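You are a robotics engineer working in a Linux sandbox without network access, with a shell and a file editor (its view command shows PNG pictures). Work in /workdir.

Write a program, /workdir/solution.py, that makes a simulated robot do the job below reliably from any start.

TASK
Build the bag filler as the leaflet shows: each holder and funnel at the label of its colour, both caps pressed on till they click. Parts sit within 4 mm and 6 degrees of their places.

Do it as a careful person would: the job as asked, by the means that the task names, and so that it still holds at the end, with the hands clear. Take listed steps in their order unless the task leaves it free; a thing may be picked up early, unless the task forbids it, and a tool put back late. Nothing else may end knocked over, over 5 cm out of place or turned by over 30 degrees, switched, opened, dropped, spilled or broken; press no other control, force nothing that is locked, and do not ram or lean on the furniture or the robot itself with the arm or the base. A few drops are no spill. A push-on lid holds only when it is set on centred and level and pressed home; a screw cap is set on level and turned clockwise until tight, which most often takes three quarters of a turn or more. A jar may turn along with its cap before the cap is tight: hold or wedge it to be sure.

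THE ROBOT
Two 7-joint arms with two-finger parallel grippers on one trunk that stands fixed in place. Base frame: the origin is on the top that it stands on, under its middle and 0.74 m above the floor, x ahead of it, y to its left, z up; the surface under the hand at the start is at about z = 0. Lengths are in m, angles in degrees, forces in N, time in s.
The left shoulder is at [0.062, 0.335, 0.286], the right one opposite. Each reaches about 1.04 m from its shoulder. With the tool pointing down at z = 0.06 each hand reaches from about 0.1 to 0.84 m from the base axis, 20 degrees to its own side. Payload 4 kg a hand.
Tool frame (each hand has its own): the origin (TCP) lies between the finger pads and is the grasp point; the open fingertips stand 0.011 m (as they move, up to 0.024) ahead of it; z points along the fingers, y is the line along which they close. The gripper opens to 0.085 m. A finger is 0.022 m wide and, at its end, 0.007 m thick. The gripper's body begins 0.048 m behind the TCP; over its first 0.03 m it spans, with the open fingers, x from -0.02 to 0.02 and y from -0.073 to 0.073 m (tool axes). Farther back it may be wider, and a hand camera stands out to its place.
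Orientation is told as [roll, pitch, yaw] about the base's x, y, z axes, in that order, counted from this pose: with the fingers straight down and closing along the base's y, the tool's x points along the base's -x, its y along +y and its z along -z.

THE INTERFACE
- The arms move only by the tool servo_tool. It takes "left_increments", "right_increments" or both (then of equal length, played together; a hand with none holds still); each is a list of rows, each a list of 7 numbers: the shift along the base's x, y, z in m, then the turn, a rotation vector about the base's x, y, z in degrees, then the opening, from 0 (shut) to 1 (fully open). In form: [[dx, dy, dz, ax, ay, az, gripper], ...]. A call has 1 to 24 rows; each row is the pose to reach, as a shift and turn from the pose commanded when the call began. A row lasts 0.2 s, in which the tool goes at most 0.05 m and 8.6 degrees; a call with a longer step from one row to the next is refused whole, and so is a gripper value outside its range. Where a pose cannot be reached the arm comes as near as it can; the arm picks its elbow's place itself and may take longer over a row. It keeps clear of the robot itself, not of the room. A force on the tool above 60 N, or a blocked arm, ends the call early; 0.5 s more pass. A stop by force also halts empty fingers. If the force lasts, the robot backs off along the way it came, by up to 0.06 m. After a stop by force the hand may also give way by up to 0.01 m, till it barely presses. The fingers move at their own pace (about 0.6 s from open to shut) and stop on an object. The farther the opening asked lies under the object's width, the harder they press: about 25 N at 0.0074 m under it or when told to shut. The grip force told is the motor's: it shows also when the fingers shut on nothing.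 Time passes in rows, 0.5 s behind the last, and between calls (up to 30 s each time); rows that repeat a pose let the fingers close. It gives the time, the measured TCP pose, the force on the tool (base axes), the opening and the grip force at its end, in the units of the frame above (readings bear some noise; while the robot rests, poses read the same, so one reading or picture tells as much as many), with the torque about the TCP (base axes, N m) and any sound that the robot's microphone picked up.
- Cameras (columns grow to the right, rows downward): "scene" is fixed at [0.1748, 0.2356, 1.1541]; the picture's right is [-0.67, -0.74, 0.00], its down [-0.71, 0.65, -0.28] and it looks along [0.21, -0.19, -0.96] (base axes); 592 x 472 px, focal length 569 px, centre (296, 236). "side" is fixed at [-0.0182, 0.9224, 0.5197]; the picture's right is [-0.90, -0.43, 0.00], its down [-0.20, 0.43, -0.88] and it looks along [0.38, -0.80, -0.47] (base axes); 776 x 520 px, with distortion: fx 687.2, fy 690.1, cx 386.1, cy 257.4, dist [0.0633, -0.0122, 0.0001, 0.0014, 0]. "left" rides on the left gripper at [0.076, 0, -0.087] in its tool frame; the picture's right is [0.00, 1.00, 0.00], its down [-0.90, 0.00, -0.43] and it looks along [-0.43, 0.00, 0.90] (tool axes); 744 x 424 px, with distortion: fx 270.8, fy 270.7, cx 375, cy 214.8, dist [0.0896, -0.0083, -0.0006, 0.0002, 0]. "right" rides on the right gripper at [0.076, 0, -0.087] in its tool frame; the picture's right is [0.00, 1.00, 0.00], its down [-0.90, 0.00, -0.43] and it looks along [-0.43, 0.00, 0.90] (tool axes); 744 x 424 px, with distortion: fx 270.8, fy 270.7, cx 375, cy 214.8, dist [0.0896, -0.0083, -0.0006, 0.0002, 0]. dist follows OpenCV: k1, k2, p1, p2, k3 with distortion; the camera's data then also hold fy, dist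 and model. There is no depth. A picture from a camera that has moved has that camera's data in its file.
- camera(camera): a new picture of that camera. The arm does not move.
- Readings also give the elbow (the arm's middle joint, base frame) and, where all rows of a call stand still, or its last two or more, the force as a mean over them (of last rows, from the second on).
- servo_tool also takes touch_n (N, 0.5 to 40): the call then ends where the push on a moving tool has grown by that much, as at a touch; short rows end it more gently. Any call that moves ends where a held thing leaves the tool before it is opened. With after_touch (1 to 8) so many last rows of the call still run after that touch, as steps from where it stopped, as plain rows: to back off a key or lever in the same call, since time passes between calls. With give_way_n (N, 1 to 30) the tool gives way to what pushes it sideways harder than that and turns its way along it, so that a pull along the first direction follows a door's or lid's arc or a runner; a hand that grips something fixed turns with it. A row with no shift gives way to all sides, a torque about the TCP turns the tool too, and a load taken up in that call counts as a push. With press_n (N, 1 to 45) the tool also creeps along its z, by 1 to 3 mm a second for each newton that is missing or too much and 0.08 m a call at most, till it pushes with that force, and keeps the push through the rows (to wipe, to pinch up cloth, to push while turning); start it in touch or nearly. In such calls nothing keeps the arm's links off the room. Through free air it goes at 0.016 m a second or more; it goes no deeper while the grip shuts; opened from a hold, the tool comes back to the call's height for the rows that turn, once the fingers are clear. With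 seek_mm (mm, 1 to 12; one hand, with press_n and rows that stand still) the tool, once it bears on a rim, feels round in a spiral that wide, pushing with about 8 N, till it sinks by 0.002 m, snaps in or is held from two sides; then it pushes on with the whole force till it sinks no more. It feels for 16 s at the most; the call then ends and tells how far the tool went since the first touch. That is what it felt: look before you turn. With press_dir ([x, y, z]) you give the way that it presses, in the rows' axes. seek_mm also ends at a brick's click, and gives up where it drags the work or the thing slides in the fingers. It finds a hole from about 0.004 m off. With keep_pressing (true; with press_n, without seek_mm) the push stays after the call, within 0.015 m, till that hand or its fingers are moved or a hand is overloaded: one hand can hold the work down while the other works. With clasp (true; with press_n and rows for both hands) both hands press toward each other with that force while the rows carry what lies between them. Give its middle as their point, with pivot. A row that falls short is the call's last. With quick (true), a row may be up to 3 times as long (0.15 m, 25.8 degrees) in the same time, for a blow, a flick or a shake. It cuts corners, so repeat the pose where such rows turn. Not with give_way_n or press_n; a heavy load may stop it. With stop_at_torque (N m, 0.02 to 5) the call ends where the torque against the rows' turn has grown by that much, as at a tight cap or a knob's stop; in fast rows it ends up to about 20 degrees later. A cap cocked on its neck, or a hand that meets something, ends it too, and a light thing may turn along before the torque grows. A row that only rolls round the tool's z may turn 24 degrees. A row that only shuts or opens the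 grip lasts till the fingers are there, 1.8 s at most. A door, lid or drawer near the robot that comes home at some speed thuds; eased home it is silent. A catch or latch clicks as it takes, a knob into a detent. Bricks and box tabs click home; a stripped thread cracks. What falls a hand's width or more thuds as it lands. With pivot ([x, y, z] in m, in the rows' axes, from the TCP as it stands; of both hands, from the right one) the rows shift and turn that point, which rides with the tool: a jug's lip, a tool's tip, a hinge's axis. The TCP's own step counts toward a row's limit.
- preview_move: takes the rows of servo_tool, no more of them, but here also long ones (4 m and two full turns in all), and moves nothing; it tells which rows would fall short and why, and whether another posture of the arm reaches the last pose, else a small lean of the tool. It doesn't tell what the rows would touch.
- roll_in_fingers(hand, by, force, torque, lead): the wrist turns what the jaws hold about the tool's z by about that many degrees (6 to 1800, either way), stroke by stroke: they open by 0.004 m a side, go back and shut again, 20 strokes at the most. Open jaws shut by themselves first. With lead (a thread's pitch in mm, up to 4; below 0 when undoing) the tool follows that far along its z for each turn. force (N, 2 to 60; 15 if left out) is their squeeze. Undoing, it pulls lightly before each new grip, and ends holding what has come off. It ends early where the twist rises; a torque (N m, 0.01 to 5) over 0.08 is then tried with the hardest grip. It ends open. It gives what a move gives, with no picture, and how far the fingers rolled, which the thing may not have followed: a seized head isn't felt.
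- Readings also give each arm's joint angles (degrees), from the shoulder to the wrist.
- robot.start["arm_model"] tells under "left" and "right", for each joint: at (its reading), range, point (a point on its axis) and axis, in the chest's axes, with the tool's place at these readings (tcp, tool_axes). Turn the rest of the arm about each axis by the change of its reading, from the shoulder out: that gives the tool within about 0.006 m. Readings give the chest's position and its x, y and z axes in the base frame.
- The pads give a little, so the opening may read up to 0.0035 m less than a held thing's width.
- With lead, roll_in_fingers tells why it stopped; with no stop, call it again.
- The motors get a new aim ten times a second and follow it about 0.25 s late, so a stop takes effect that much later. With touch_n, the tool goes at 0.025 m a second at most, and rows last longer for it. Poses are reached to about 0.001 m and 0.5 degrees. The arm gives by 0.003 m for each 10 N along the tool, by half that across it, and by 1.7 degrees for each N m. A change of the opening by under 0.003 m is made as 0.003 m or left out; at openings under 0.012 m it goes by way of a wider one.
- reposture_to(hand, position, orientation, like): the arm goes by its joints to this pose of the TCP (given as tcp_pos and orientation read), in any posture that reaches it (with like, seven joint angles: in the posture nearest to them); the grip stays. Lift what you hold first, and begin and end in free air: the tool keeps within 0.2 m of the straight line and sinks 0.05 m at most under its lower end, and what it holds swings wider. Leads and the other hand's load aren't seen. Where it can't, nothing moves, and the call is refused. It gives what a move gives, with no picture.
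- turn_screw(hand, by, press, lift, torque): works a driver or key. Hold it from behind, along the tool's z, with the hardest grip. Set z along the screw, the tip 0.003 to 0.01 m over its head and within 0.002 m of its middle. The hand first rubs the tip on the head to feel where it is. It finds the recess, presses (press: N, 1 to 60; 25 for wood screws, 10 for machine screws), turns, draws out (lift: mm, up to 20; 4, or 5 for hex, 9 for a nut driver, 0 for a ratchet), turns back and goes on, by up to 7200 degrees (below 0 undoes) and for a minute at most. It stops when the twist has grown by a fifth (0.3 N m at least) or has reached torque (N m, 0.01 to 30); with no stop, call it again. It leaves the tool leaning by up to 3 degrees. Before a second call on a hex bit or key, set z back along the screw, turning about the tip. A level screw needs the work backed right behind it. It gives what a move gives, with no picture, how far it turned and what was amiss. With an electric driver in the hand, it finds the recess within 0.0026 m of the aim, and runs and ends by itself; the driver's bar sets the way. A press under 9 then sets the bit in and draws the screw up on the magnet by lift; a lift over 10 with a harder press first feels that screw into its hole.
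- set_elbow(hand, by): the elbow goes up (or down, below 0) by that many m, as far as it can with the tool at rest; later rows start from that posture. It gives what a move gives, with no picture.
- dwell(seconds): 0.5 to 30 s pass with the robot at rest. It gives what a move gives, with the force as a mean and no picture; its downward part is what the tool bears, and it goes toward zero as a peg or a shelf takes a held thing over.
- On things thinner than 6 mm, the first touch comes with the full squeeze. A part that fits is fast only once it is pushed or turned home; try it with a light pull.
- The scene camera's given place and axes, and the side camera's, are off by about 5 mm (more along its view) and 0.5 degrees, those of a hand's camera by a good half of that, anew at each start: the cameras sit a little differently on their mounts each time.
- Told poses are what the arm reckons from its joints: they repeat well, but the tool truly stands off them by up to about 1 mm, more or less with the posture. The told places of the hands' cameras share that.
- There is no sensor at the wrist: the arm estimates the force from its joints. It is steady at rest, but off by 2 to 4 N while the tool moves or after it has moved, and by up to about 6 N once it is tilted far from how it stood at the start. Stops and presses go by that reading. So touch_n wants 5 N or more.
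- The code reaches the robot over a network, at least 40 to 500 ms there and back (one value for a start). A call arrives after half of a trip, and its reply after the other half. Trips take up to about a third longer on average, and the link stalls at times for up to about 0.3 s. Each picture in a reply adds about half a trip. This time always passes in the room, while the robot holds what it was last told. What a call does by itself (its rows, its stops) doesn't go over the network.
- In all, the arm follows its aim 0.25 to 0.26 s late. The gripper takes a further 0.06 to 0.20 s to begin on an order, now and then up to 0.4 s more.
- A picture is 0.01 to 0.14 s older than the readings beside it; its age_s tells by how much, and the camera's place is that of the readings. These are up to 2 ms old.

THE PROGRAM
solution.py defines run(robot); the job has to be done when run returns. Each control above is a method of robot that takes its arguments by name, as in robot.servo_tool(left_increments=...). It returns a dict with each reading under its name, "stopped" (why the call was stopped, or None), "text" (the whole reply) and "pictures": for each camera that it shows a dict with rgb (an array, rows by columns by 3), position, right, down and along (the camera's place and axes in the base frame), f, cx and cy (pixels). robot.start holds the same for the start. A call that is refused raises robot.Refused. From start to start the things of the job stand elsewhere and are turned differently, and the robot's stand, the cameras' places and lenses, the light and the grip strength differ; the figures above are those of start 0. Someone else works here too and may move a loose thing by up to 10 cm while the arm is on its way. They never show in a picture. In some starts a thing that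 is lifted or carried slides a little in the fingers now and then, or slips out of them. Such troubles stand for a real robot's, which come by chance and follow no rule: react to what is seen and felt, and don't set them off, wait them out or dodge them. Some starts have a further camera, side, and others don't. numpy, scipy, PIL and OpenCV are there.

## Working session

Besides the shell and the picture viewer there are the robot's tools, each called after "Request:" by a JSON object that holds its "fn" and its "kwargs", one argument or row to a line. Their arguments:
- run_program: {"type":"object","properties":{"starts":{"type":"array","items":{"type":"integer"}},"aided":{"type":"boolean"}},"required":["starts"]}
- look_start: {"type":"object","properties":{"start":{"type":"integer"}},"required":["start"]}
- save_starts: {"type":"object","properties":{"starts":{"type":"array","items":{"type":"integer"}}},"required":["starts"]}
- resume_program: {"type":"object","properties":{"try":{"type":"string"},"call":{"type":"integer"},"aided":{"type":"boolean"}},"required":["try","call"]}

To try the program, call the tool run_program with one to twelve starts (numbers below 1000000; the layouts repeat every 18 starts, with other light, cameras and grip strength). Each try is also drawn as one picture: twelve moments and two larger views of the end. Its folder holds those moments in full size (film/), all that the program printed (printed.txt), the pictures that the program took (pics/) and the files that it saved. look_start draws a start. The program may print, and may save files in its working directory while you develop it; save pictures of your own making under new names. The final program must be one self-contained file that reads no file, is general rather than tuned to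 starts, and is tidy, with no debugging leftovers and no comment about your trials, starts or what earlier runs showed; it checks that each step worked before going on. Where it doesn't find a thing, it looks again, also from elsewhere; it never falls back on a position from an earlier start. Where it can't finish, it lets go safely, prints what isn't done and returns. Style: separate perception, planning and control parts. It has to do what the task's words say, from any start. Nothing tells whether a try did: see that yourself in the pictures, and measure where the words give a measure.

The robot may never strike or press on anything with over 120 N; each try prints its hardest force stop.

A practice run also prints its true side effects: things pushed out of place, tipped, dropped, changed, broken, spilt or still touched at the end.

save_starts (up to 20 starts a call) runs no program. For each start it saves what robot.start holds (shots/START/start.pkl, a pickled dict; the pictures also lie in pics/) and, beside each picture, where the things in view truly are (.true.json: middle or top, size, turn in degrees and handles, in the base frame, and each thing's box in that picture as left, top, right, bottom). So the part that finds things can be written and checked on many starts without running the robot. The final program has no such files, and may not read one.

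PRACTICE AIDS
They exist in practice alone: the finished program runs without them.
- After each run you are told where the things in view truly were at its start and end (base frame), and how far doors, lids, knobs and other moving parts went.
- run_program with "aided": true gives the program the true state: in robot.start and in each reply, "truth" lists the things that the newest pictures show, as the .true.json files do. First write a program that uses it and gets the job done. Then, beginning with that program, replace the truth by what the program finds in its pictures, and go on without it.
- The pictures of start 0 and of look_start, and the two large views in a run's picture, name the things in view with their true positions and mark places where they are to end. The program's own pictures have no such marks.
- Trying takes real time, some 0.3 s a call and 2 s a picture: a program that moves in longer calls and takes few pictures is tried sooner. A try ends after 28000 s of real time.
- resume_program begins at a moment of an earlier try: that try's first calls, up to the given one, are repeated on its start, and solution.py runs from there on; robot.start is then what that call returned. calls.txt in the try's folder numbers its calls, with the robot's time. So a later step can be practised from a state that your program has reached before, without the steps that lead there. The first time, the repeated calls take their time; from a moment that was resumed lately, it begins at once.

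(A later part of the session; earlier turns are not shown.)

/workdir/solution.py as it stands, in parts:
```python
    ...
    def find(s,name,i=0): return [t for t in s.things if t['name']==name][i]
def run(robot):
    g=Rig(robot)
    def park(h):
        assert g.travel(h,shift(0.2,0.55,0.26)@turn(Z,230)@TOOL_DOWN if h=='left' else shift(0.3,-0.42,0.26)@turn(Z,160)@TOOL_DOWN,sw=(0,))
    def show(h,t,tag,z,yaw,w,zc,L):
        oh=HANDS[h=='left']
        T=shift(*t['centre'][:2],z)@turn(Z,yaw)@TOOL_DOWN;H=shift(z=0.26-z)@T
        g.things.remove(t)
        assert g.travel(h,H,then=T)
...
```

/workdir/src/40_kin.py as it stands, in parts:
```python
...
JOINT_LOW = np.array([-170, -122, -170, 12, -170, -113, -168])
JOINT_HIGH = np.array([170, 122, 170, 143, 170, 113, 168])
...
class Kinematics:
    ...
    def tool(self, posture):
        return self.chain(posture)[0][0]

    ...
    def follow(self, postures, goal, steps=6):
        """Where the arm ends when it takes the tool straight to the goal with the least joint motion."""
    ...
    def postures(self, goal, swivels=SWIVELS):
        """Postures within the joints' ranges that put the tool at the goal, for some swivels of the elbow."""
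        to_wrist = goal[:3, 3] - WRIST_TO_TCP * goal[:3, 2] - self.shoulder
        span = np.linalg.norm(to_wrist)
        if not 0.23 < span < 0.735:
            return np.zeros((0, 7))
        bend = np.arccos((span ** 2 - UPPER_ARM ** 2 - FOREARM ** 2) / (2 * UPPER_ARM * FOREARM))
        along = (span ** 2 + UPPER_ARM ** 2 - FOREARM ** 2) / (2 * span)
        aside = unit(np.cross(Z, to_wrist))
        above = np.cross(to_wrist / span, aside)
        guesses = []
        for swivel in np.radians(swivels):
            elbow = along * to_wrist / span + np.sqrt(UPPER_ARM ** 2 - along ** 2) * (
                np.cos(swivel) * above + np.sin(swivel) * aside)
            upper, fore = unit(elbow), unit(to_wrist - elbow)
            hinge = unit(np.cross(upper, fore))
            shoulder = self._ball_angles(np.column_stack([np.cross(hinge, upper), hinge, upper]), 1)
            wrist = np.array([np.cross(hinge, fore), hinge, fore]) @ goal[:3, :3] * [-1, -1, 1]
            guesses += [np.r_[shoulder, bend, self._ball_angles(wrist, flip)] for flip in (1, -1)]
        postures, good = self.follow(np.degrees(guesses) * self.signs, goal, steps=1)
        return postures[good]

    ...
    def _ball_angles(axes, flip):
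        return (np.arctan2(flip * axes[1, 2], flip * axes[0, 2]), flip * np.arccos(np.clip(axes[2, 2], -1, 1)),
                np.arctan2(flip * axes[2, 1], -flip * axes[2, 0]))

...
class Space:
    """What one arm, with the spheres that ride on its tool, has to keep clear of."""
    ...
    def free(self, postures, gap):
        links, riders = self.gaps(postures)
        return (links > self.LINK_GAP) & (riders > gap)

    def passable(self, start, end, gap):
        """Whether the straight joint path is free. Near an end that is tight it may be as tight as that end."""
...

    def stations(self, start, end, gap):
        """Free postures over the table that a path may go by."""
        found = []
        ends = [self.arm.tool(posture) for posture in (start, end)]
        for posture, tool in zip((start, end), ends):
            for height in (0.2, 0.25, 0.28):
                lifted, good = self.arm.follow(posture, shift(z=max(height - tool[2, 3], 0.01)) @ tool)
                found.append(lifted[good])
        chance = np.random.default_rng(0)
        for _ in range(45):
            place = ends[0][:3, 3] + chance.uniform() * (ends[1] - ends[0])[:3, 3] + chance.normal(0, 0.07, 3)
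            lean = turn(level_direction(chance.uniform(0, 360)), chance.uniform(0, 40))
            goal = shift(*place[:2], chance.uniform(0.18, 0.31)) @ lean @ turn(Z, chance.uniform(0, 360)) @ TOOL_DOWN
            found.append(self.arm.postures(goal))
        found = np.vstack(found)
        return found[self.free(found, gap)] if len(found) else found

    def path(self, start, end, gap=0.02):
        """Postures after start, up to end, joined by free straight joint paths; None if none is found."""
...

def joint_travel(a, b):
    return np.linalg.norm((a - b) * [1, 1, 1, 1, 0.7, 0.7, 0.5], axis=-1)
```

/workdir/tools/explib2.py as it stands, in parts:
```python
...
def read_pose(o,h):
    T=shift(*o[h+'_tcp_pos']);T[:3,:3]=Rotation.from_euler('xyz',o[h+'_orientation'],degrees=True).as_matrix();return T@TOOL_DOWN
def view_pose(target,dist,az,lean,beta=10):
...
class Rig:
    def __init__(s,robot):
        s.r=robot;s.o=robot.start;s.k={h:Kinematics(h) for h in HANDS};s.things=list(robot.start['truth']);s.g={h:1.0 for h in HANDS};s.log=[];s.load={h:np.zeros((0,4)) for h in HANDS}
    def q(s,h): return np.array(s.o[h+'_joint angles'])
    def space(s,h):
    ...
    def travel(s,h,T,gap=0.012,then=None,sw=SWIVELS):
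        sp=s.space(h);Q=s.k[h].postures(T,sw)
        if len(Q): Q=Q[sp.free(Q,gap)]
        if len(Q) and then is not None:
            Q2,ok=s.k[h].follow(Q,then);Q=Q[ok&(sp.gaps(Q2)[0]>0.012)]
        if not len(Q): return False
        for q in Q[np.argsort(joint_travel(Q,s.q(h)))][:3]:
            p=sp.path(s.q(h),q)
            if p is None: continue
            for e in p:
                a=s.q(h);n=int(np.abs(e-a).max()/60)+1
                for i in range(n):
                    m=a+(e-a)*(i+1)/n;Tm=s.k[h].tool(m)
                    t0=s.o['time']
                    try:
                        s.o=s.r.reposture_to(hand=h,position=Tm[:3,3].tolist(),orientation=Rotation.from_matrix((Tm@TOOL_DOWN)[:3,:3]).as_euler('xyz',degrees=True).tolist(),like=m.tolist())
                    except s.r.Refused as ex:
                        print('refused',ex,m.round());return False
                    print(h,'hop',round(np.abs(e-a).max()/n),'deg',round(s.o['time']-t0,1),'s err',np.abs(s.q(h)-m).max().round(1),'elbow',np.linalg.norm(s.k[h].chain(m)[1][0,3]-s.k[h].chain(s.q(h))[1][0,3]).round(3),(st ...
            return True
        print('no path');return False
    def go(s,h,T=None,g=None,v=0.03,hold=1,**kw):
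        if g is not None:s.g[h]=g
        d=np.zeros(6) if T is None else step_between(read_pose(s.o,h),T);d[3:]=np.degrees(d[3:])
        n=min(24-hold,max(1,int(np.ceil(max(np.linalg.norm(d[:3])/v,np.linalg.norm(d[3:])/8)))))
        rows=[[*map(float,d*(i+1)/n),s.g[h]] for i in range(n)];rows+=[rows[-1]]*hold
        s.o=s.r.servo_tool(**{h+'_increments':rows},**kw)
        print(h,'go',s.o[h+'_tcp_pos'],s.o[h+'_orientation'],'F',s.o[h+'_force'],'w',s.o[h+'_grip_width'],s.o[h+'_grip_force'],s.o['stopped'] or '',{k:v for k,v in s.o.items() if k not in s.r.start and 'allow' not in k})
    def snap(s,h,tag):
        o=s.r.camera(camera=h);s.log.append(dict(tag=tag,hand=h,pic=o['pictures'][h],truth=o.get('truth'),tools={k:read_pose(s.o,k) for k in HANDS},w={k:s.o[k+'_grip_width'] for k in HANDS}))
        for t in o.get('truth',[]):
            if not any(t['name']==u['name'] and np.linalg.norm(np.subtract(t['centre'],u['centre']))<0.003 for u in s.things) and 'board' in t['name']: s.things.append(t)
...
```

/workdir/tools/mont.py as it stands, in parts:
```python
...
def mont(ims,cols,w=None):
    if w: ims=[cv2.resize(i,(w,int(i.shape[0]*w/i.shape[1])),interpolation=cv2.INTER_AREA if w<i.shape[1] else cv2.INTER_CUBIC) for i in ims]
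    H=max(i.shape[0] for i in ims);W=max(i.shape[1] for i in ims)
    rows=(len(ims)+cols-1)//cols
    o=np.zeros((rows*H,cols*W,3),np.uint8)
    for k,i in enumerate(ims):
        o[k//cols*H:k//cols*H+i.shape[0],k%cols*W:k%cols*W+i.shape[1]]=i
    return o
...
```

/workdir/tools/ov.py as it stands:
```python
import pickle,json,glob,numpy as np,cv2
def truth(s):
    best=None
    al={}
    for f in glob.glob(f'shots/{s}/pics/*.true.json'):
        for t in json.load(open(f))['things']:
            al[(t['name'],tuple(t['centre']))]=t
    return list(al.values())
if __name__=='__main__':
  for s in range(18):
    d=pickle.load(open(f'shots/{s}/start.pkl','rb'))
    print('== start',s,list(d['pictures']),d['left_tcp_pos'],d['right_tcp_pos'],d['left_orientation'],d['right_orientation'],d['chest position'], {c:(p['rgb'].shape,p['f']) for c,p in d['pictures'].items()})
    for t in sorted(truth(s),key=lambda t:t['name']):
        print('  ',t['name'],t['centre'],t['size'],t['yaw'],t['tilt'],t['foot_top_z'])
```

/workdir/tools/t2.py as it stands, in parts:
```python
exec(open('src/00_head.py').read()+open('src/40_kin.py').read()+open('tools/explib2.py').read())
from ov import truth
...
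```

View /workdir/view/a.png

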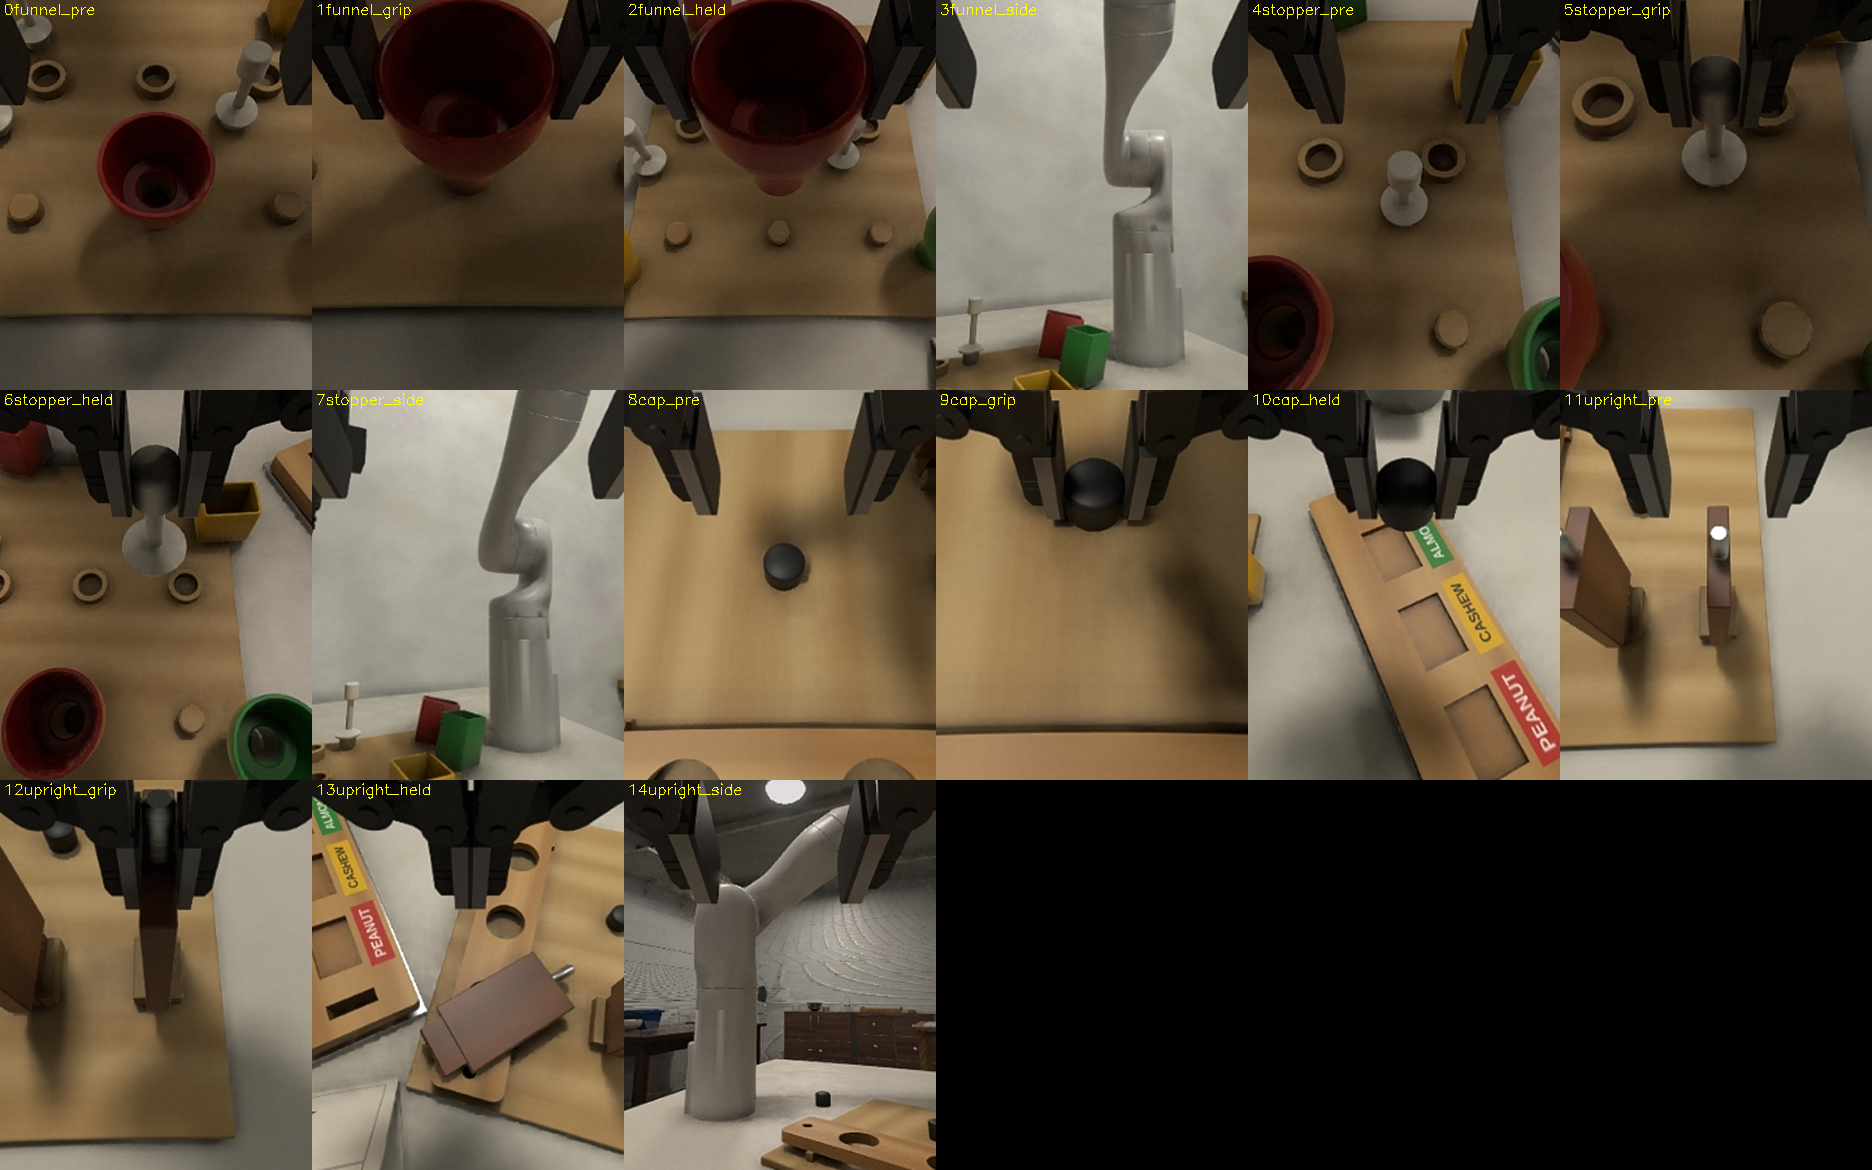

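```bash
cd /workdir; python3 - <<'E'
s=open('src/40_kin.py').read()
s=s.replace("""            shoulder = self._ball_angles(np.column_stack([np.cross(hinge, upper), hinge, upper]), 1)
""","""            shoulder = np.column_stack([np.cross(hinge, upper), hinge, upper])
""").replace("""            guesses += [np.r_[shoulder, bend, self._ball_angles(wrist, flip)] for flip in (1, -1)]
""","""            guesses += [np.r_[self._ball_angles(shoulder, first), bend, self._ball_angles(wrist, second)]
                        for first in (1, -1) for second in (1, -1)]
""")
open('src/40_kin.py','w').write(s)
t=open('solution.py').read();t=t[t.index('def run(robot)'):]
open('tools/exp_show.py','w').write(t)
E
cat src/00_head.py src/40_kin.py tools/explib2.py tools/exp_show.py > solution.py
cat > tools/mock.py <<'E'
import pickle,numpy as np,sys
from scipy.spatial.transform import Rotation
from ov import truth
class Mock:
    class Refused(Exception): pass
    def __init__(s,n,M):
        s.M=M;s.start=pickle.load(open(f'/workdir/shots/{n}/start.pkl','rb'));s.start['truth']=truth(n);s.o=dict(s.start);s.k={h:M['Kinematics'](h) for h in ('left','right')}
    def set(s,h,q):
        T=s.k[h].tool(q);s.o=dict(s.o);s.o[h+'_joint angles']=list(q);s.o[h+'_tcp_pos']=list(T[:3,3].round(4));s.o[h+'_orientation']=list(Rotation.from_matrix((T@s.M['TOOL_DOWN'])[:3,:3]).as_euler('xyz',degrees=True).round(2));return s.o
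    def reposture_to(s,hand,position,orientation,like): return s.set(hand,np.array(like))
    def servo_tool(s,**kw):
        for h in s.k:
            if h+'_increments' in kw:
                r=np.array(kw[h+'_increments'][-1]);q=np.array(s.o[h+'_joint angles']);T=s.M['nudged'](s.k[h].tool(q),np.r_[r[:3],np.radians(r[3:6])])
                q,ok=s.k[h].follow(q,T)
                if not ok[0]: print('MOCK: out of range',q.round())
                s.set(h,q[0])
        return s.o
    def camera(s,camera): print('MOCK snap',camera);return {'pictures':{camera:None}}
if __name__=='__main__':
    import runpy,os
    M=runpy.run_path('solution.py');m=Mock(int(sys.argv[1]),M);os.chdir('/tmp');M['run'](m)
E
python3 tools/mock.py 0 2>&1 | grep -v -E ' hop | go '
```

```text
Traceback (most recent call last):
  File "/workdir/tools/mock.py", line 22, in <module>
    M=runpy.run_path('solution.py');m=Mock(int(sys.argv[1]),M);os.chdir('/tmp');M['run'](m)
                                                                                ~~~~~~~~^^^
  File "solution.py", line 435, in run
    show('right',g.find('red funnel'),'funnel',0.092,180,0.059,-0.04,0.084)
    ~~~~^^^^^^^^^^^^^^^^^^^^^^^^^^^^^^^^^^^^^^^^^^^^^^^^^^^^^^^^^^^^^^^^^^^
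  File "solution.py", line 415, in show
    assert g.travel(h,shift(*P)@turn(Z,180)@TOOL_DOWN,sw=(55*sg,40*sg))
           ~~~~~~~~^^^^^^^^^^^^^^^^^^^^^^^^^^^^^^^^^^^^^^^^^^^^^^^^^^^^
AssertionError
```

```bash
cd /workdir; sed -i 's/sw=(55\*sg,40\*sg))/sw=(75*sg,55*sg,40*sg))/' tools/exp_show.py; cat src/00_head.py src/40_kin.py tools/explib2.py tools/exp_show.py > solution.py; python3 tools/mock.py 0 2>&1 | grep -v -E ' hop | go '
```

```text
MOCK snap right
MOCK snap left
MOCK snap left
MOCK snap left
no path
Traceback (most recent call last):
  File "/workdir/tools/mock.py", line 22, in <module>
    M=runpy.run_path('solution.py');m=Mock(int(sys.argv[1]),M);os.chdir('/tmp');M['run'](m)
                                                                                ~~~~~~~~^^^
  File "solution.py", line 435, in run
    show('right',g.find('red funnel'),'funnel',0.092,180,0.059,-0.04,0.084)
    ~~~~^^^^^^^^^^^^^^^^^^^^^^^^^^^^^^^^^^^^^^^^^^^^^^^^^^^^^^^^^^^^^^^^^^^
  File "solution.py", line 428, in show
    park(oh);g.space=sp;break
    ~~~~^^^^
  File "solution.py", line 405, in park
    assert g.travel(h,shift(0.2,0.55,0.26)@turn(Z,230)@TOOL_DOWN if h=='left' else shift(0.3,-0.42,0.26)@turn(Z,160)@TOOL_DOWN,sw=(0,))
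           ~~~~~~~~^^^^^^^^^^^^^^^^^^^^^^^^^^^^^^^^^^^^^^^^^^^^^^^^^^^^^^^^^^^^^^^^^^^^^^^^^^^^^^^^^^^^^^^^^^^^^^^^^^^^^^^^^^^^^^^^^^^^
AssertionError
```

```bash
cd /workdir; python3 - <<'E'
s=open('src/40_kin.py').read()
a=s.index("    def stations(self");b=s.index("def joint_travel")
s=s[:a]+'''    def path(self, start, end, gap, seed=0):
        """Postures after start, up to end, joined by free straight joint paths; None if none is found."""
        if self.passable(start, end, gap):
            return [end]
        chance = np.random.default_rng(seed)
        trees = [([start], [None]), ([end], [None])]
        for attempt in range(260):
            aim = start + chance.uniform() * (end - start) + chance.normal(0, chance.uniform(8, 50), 7)
            nodes, parents = trees[attempt % 2]
            near = np.argmin(joint_travel(np.array(nodes), aim))
            aim = np.clip(nodes[near] + (aim - nodes[near]) * min(1, 45 / joint_travel(aim, nodes[near])),
                          JOINT_LOW, JOINT_HIGH)
            if not (self.free(aim, gap)[0] and self.passable(nodes[near], aim, gap)):
                continue
            nodes.append(aim)
            parents.append(near)
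            others = trees[1 - attempt % 2]
            for other in np.argsort(joint_travel(np.array(others[0]), aim))[:2]:
                if self.passable(aim, others[0][other], gap):
                    route = self._branch(nodes, parents, len(nodes) - 1)[::-1] + self._branch(*others, other)
                    return self._shortened(route[::-1] if attempt % 2 else route, gap)[1:]
        return None

    @staticmethod
    def _branch(nodes, parents, index):
        return [] if index is None else [nodes[index]] + Space._branch(nodes, parents, parents[index])

    def _shortened(self, route, gap):
        for _ in range(3):
            index = 1
            while index < len(route) - 1:
                before, here, after = route[index - 1:index + 2]
                if self.passable(before, after, gap):
                    del route[index]
                    continue
                nearer = (before + 3 * here + after) / 5
                if self.free(nearer, gap)[0] and self.passable(before, nearer, gap) and self.passable(nearer, after, gap):
                    route[index] = nearer
                index += 1
        return route


'''+s[b:]
open('src/40_kin.py','w').write(s)
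E
sed -i 's/p=sp.path(s.q(h),q)/p=sp.path(s.q(h),q,0.02)/' tools/explib2.py
cat src/00_head.py src/40_kin.py tools/explib2.py tools/exp_show.py > solution.py; time python3 tools/mock.py 0 2>&1 | grep -v -E ' hop | go '
```

```text
MOCK snap right
MOCK snap left
MOCK snap left
MOCK snap left
MOCK snap right
MOCK snap left
MOCK snap left
MOCK snap left
Traceback (most recent call last):
  File "/workdir/tools/mock.py", line 22, in <module>
    M=runpy.run_path('solution.py');m=Mock(int(sys.argv[1]),M);os.chdir('/tmp');M['run'](m)
                                                                                ~~~~~~~~^^^
  File "solution.py", line 441, in run
    park('right')
    ~~~~^^^^^^^^^
  File "solution.py", line 409, in park
    assert g.travel(h,shift(0.2,0.55,0.26)@turn(Z,230)@TOOL_DOWN if h=='left' else shift(0.3,-0.42,0.26)@turn(Z,160)@TOOL_DOWN,sw=(0,))
           ~~~~~~~~^^^^^^^^^^^^^^^^^^^^^^^^^^^^^^^^^^^^^^^^^^^^^^^^^^^^^^^^^^^^^^^^^^^^^^^^^^^^^^^^^^^^^^^^^^^^^^^^^^^^^^^^^^^^^^^^^^^^
AssertionError
real	0m6.635s
user	0m6.720s
sys	0m0.080s
```

```bash
cd /workdir; sed -i 's/Q=s.k\[h\].postures(T,sw)/Q=s.k[h].postures(T,sw) if np.ndim(T)==2 else np.array([T],float)/' tools/explib2.py
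python3 - <<'E'
import re
s=open('tools/exp_show.py').read()
s=re.sub(r"assert g.travel\(h,shift\(0.2,0.55.*","assert g.travel(h,[-60,0,0,115,0,65,0] if h=='left' else [-15,0,0,115,0,65,0])",s)
open('tools/exp_show.py','w').write(s)
E
cat src/00_head.py src/40_kin.py tools/explib2.py tools/exp_show.py > solution.py; time python3 tools/mock.py 0 2>&1 | grep -v -E ' hop | go ' | tail -12
```

```text
MOCK snap left
Traceback (most recent call last):
  File "/workdir/tools/mock.py", line 22, in <module>
    M=runpy.run_path('solution.py');m=Mock(int(sys.argv[1]),M);os.chdir('/tmp');M['run'](m)
                                                                                ~~~~~~~~^^^
  File "solution.py", line 441, in run
    park('right')
    ~~~~^^^^^^^^^
  File "solution.py", line 409, in park
    assert g.travel(h,[-60,0,0,115,0,65,0] if h=='left' else [-15,0,0,115,0,65,0])
           ~~~~~~~~^^^^^^^^^^^^^^^^^^^^^^^^^^^^^^^^^^^^^^^^^^^^^^^^^^^^^^^^^^^^^^^
AssertionError
real	0m5.251s
user	0m5.363s
sys	0m0.080s
```

```bash
cd /workdir; sed -i 's/\[-15,0,0,115,0,65,0\]/[-15,-12,0,124,0,68,0]/' tools/exp_show.py
cat src/00_head.py src/40_kin.py tools/explib2.py tools/exp_show.py > solution.py; time python3 tools/mock.py 0 2>&1 | grep -v -E ' hop | go ' | tail -9
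```

```text
MOCK snap left
MOCK snap right
MOCK snap right
MOCK snap right
MOCK snap left
no path
MOCK snap right
MOCK snap right
MOCK snap right
real	0m11.990s
user	0m12.073s
sys	0m0.100s
```

Request:
{"fn": "run_program", "kwargs": {
  "starts": [0],
  "aided": true
}}

```text
start 0: the program crashed; ended at 34 s after 14 calls; force stops 0; side effects: filler red funnel is still touched; picture: runs/007_start0/film.png
truly, at the start (base frame, m): filler base middle [0.311, 0.022, 0.013], turned -154.0 degrees; upright middle [0.429, 0.523, 0.078], turned -87.0 degrees; upright middle [0.433, 0.448, 0.078], turned -87.0 degrees; funnel deck middle [0.369, 0.339, 0.021], turned 3.0 degrees; red bag holder middle [0.178, -0.361, 0.032], turned 162.0 degrees; red funnel middle [0.445, -0.28, 0.05], turned -90.0 degrees; stopper middle [0.371, -0.22, 0.047], turned 149.0 degrees; yellow bag holder middle [0.268, -0.153, 0.034], turned 94.0 degrees; yellow funnel middle [0.474, -0.411, 0.05], turned -32.0 degrees; stopper middle [0.377, -0.401, 0.047], turned 105.0 degrees; green bag holder middle [0.177, -0.281, 0.032], turned -143.0 degrees; green funnel middle [0.46, -0.147, 0.05], turned -177.0 degrees; stopper middle [0.292, -0.382, 0.047], turned 25.0 degrees; locking cap middle [0.181, 0.417, 0.01], turned -152.0 degrees; locking cap middle [0.325, 0.446, 0.018], turned 8.0 degrees; filler leaflet middle [0.62, 0.05, 0.133], turned -90.0 degrees
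truly, at the end (base frame, m): filler base middle [0.311, 0.022, 0.013], turned -154.0 degrees; upright middle [0.429, 0.523, 0.078], turned -87.0 degrees; upright middle [0.433, 0.448, 0.078], turned -87.0 degrees; funnel deck middle [0.369, 0.339, 0.021], turned 3.0 degrees; red bag holder middle [0.178, -0.361, 0.032], turned 162.0 degrees; red funnel middle [0.307, 0.05, 0.227], turned -53.0 degrees; stopper middle [0.371, -0.22, 0.047], turned 149.0 degrees; yellow bag holder middle [0.268, -0.153, 0.034], turned 94.0 degrees; yellow funnel middle [0.474, -0.411, 0.05], turned -32.0 degrees; stopper middle [0.377, -0.401, 0.047], turned 105.0 degrees; green bag holder middle [0.177, -0.281, 0.032], turned -143.0 degrees; green funnel middle [0.46, -0.147, 0.05], turned -177.0 degrees; stopper middle [0.292, -0.382, 0.047], turned 25.0 degrees; locking cap middle [0.181, 0.417, 0.01], turned -152.0 degrees; locking cap middle [0.325, 0.446, 0.018], turned 8.0 degrees; filler frame board middle [0.364, 0.424, 0.011], turned -87.0 degrees
left hop 46 deg 3.3 s err 1.8 elbow 0.002 [-0.3  0.3 -0.3 -0.2  0.1 -0. ] 
left hop 41 deg 3.1 s err 2.9 elbow 0.002 [ 0.1  0.8 -0.3 -0.1 -0.1  0.1] 
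left hop 41 deg 3.2 s err 17.9 elbow 0.001 [-0.2 -0.1 -0.3 -0.1 -0.  -0.1] 
right hop 41 deg 2.8 s err 4.0 elbow 0.011 [ 0.2 -0.4  0.3  0.1 -0.1 -0.2] 
right hop 33 deg 2.6 s err 4.7 elbow 0.022 [ 0.4 -0.4  0.1 -0.3 -0.1  0.1] 
right hop 33 deg 2.7 s err 3.3 elbow 0.022 [ 0.1  0.1 -0.6 -0.1  0.4 -0.1] 
right go [0.4449, -0.2797, 0.2594] [0.1, -0.3, 180.0] F [-4.0, -1.8, -3.0] w 0.0853 0.0  {'left_mean force': [-2.03, 0.08, -0.59], 'right_mean force': [-4.07, -1.68, -3.07]}
right go [0.4453, -0.2806, 0.1623] [0.0, 0.3, 179.9] F [-2.2, -0.9, -0.1] w 0.0853 0.0  {}
right go [0.4441, -0.2797, 0.0922] [-0.1, 0.2, 179.9] F [-1.0, -0.8, 3.4] w 0.0853 0.1  {}
right go [0.4448, -0.2801, 0.0925] [-0.1, 0.2, 179.9] F [-2.0, -0.9, 3.3] w 0.0853 0.1  {}
right go [0.446, -0.2802, 0.0924] [0.0, -0.3, -179.7] F [-1.9, -0.6, 1.6] w 0.0588 24.5  {'left_mean force': [-2.05, 0.02, -0.61], 'right_mean force': [-1.99, -0.8, 2.35]}
right go [0.4449, -0.2801, 0.26] [0.1, -0.1, 179.9] F [-1.0, -2.2, -2.9] w 0.0588 25.4  {}
right hop 49 deg 4.4 s err 4.9 elbow 0.015 [-0.2 -0.2  0.4 -0.3  0.1 -0.1] 
refused it found no way there; nothing moved [107. -11.  87. 130. -90. -15.  64.]
Traceback (most recent call last):
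  File "solution.py", line 439, in run
    show('right',g.find('red funnel'),'funnel',0.092,180,0.059,-0.04,0.084)
    ~~~~^^^^^^^^^^^^^^^^^^^^^^^^^^^^^^^^^^^^^^^^^^^^^^^^^^^^^^^^^^^^^^^^^^^
  File "solution.py", line 419, in show
    assert g.travel(h,shift(*P)@turn(Z,180)@TOOL_DOWN,sw=(75*sg,55*sg,40*sg))
           ~~~~~~~~^^^^^^^^^^^^^^^^^^^^^^^^^^^^^^^^^^^^^^^^^^^^^^^^^^^^^^^^^^
AssertionError
```

```bash
cd /workdir; R=$(ls -d runs/* | tail -1); rm view/a.png; python3 -c "
import pickle,cv2,numpy as np
from tools.mont import mont
L=pickle.load(open('$R/log.pkl','rb'))
ims=[]
for i,l in enumerate(L):
    if 'held' not in l['tag']:
        im=cv2.resize(l['pic']['rgb'][50:290,295:455,::-1][::-1,::-1],None,fx=2,fy=2,interpolation=cv2.INTER_CUBIC);cv2.putText(im,str(i)+l['tag'],(3,14),0,0.5,(0,255,255),1);ims.append(im)
cv2.imwrite('view/a.png',mont(ims,6))
"
```

```text
Traceback (most recent call last):
  File "<string>", line 4, in <module>
    L=pickle.load(open('runs/007_start0/log.pkl','rb'))
                  ~~~~^^^^^^^^^^^^^^^^^^^^^^^^^^^^^^^^
FileNotFoundError: [Errno 2] No such file or directory: 'runs/007_start0/log.pkl'
```

View /workdir/view/a.png

```text
The path /workdir/view/a.png does not exist. Please provide a valid path.
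```

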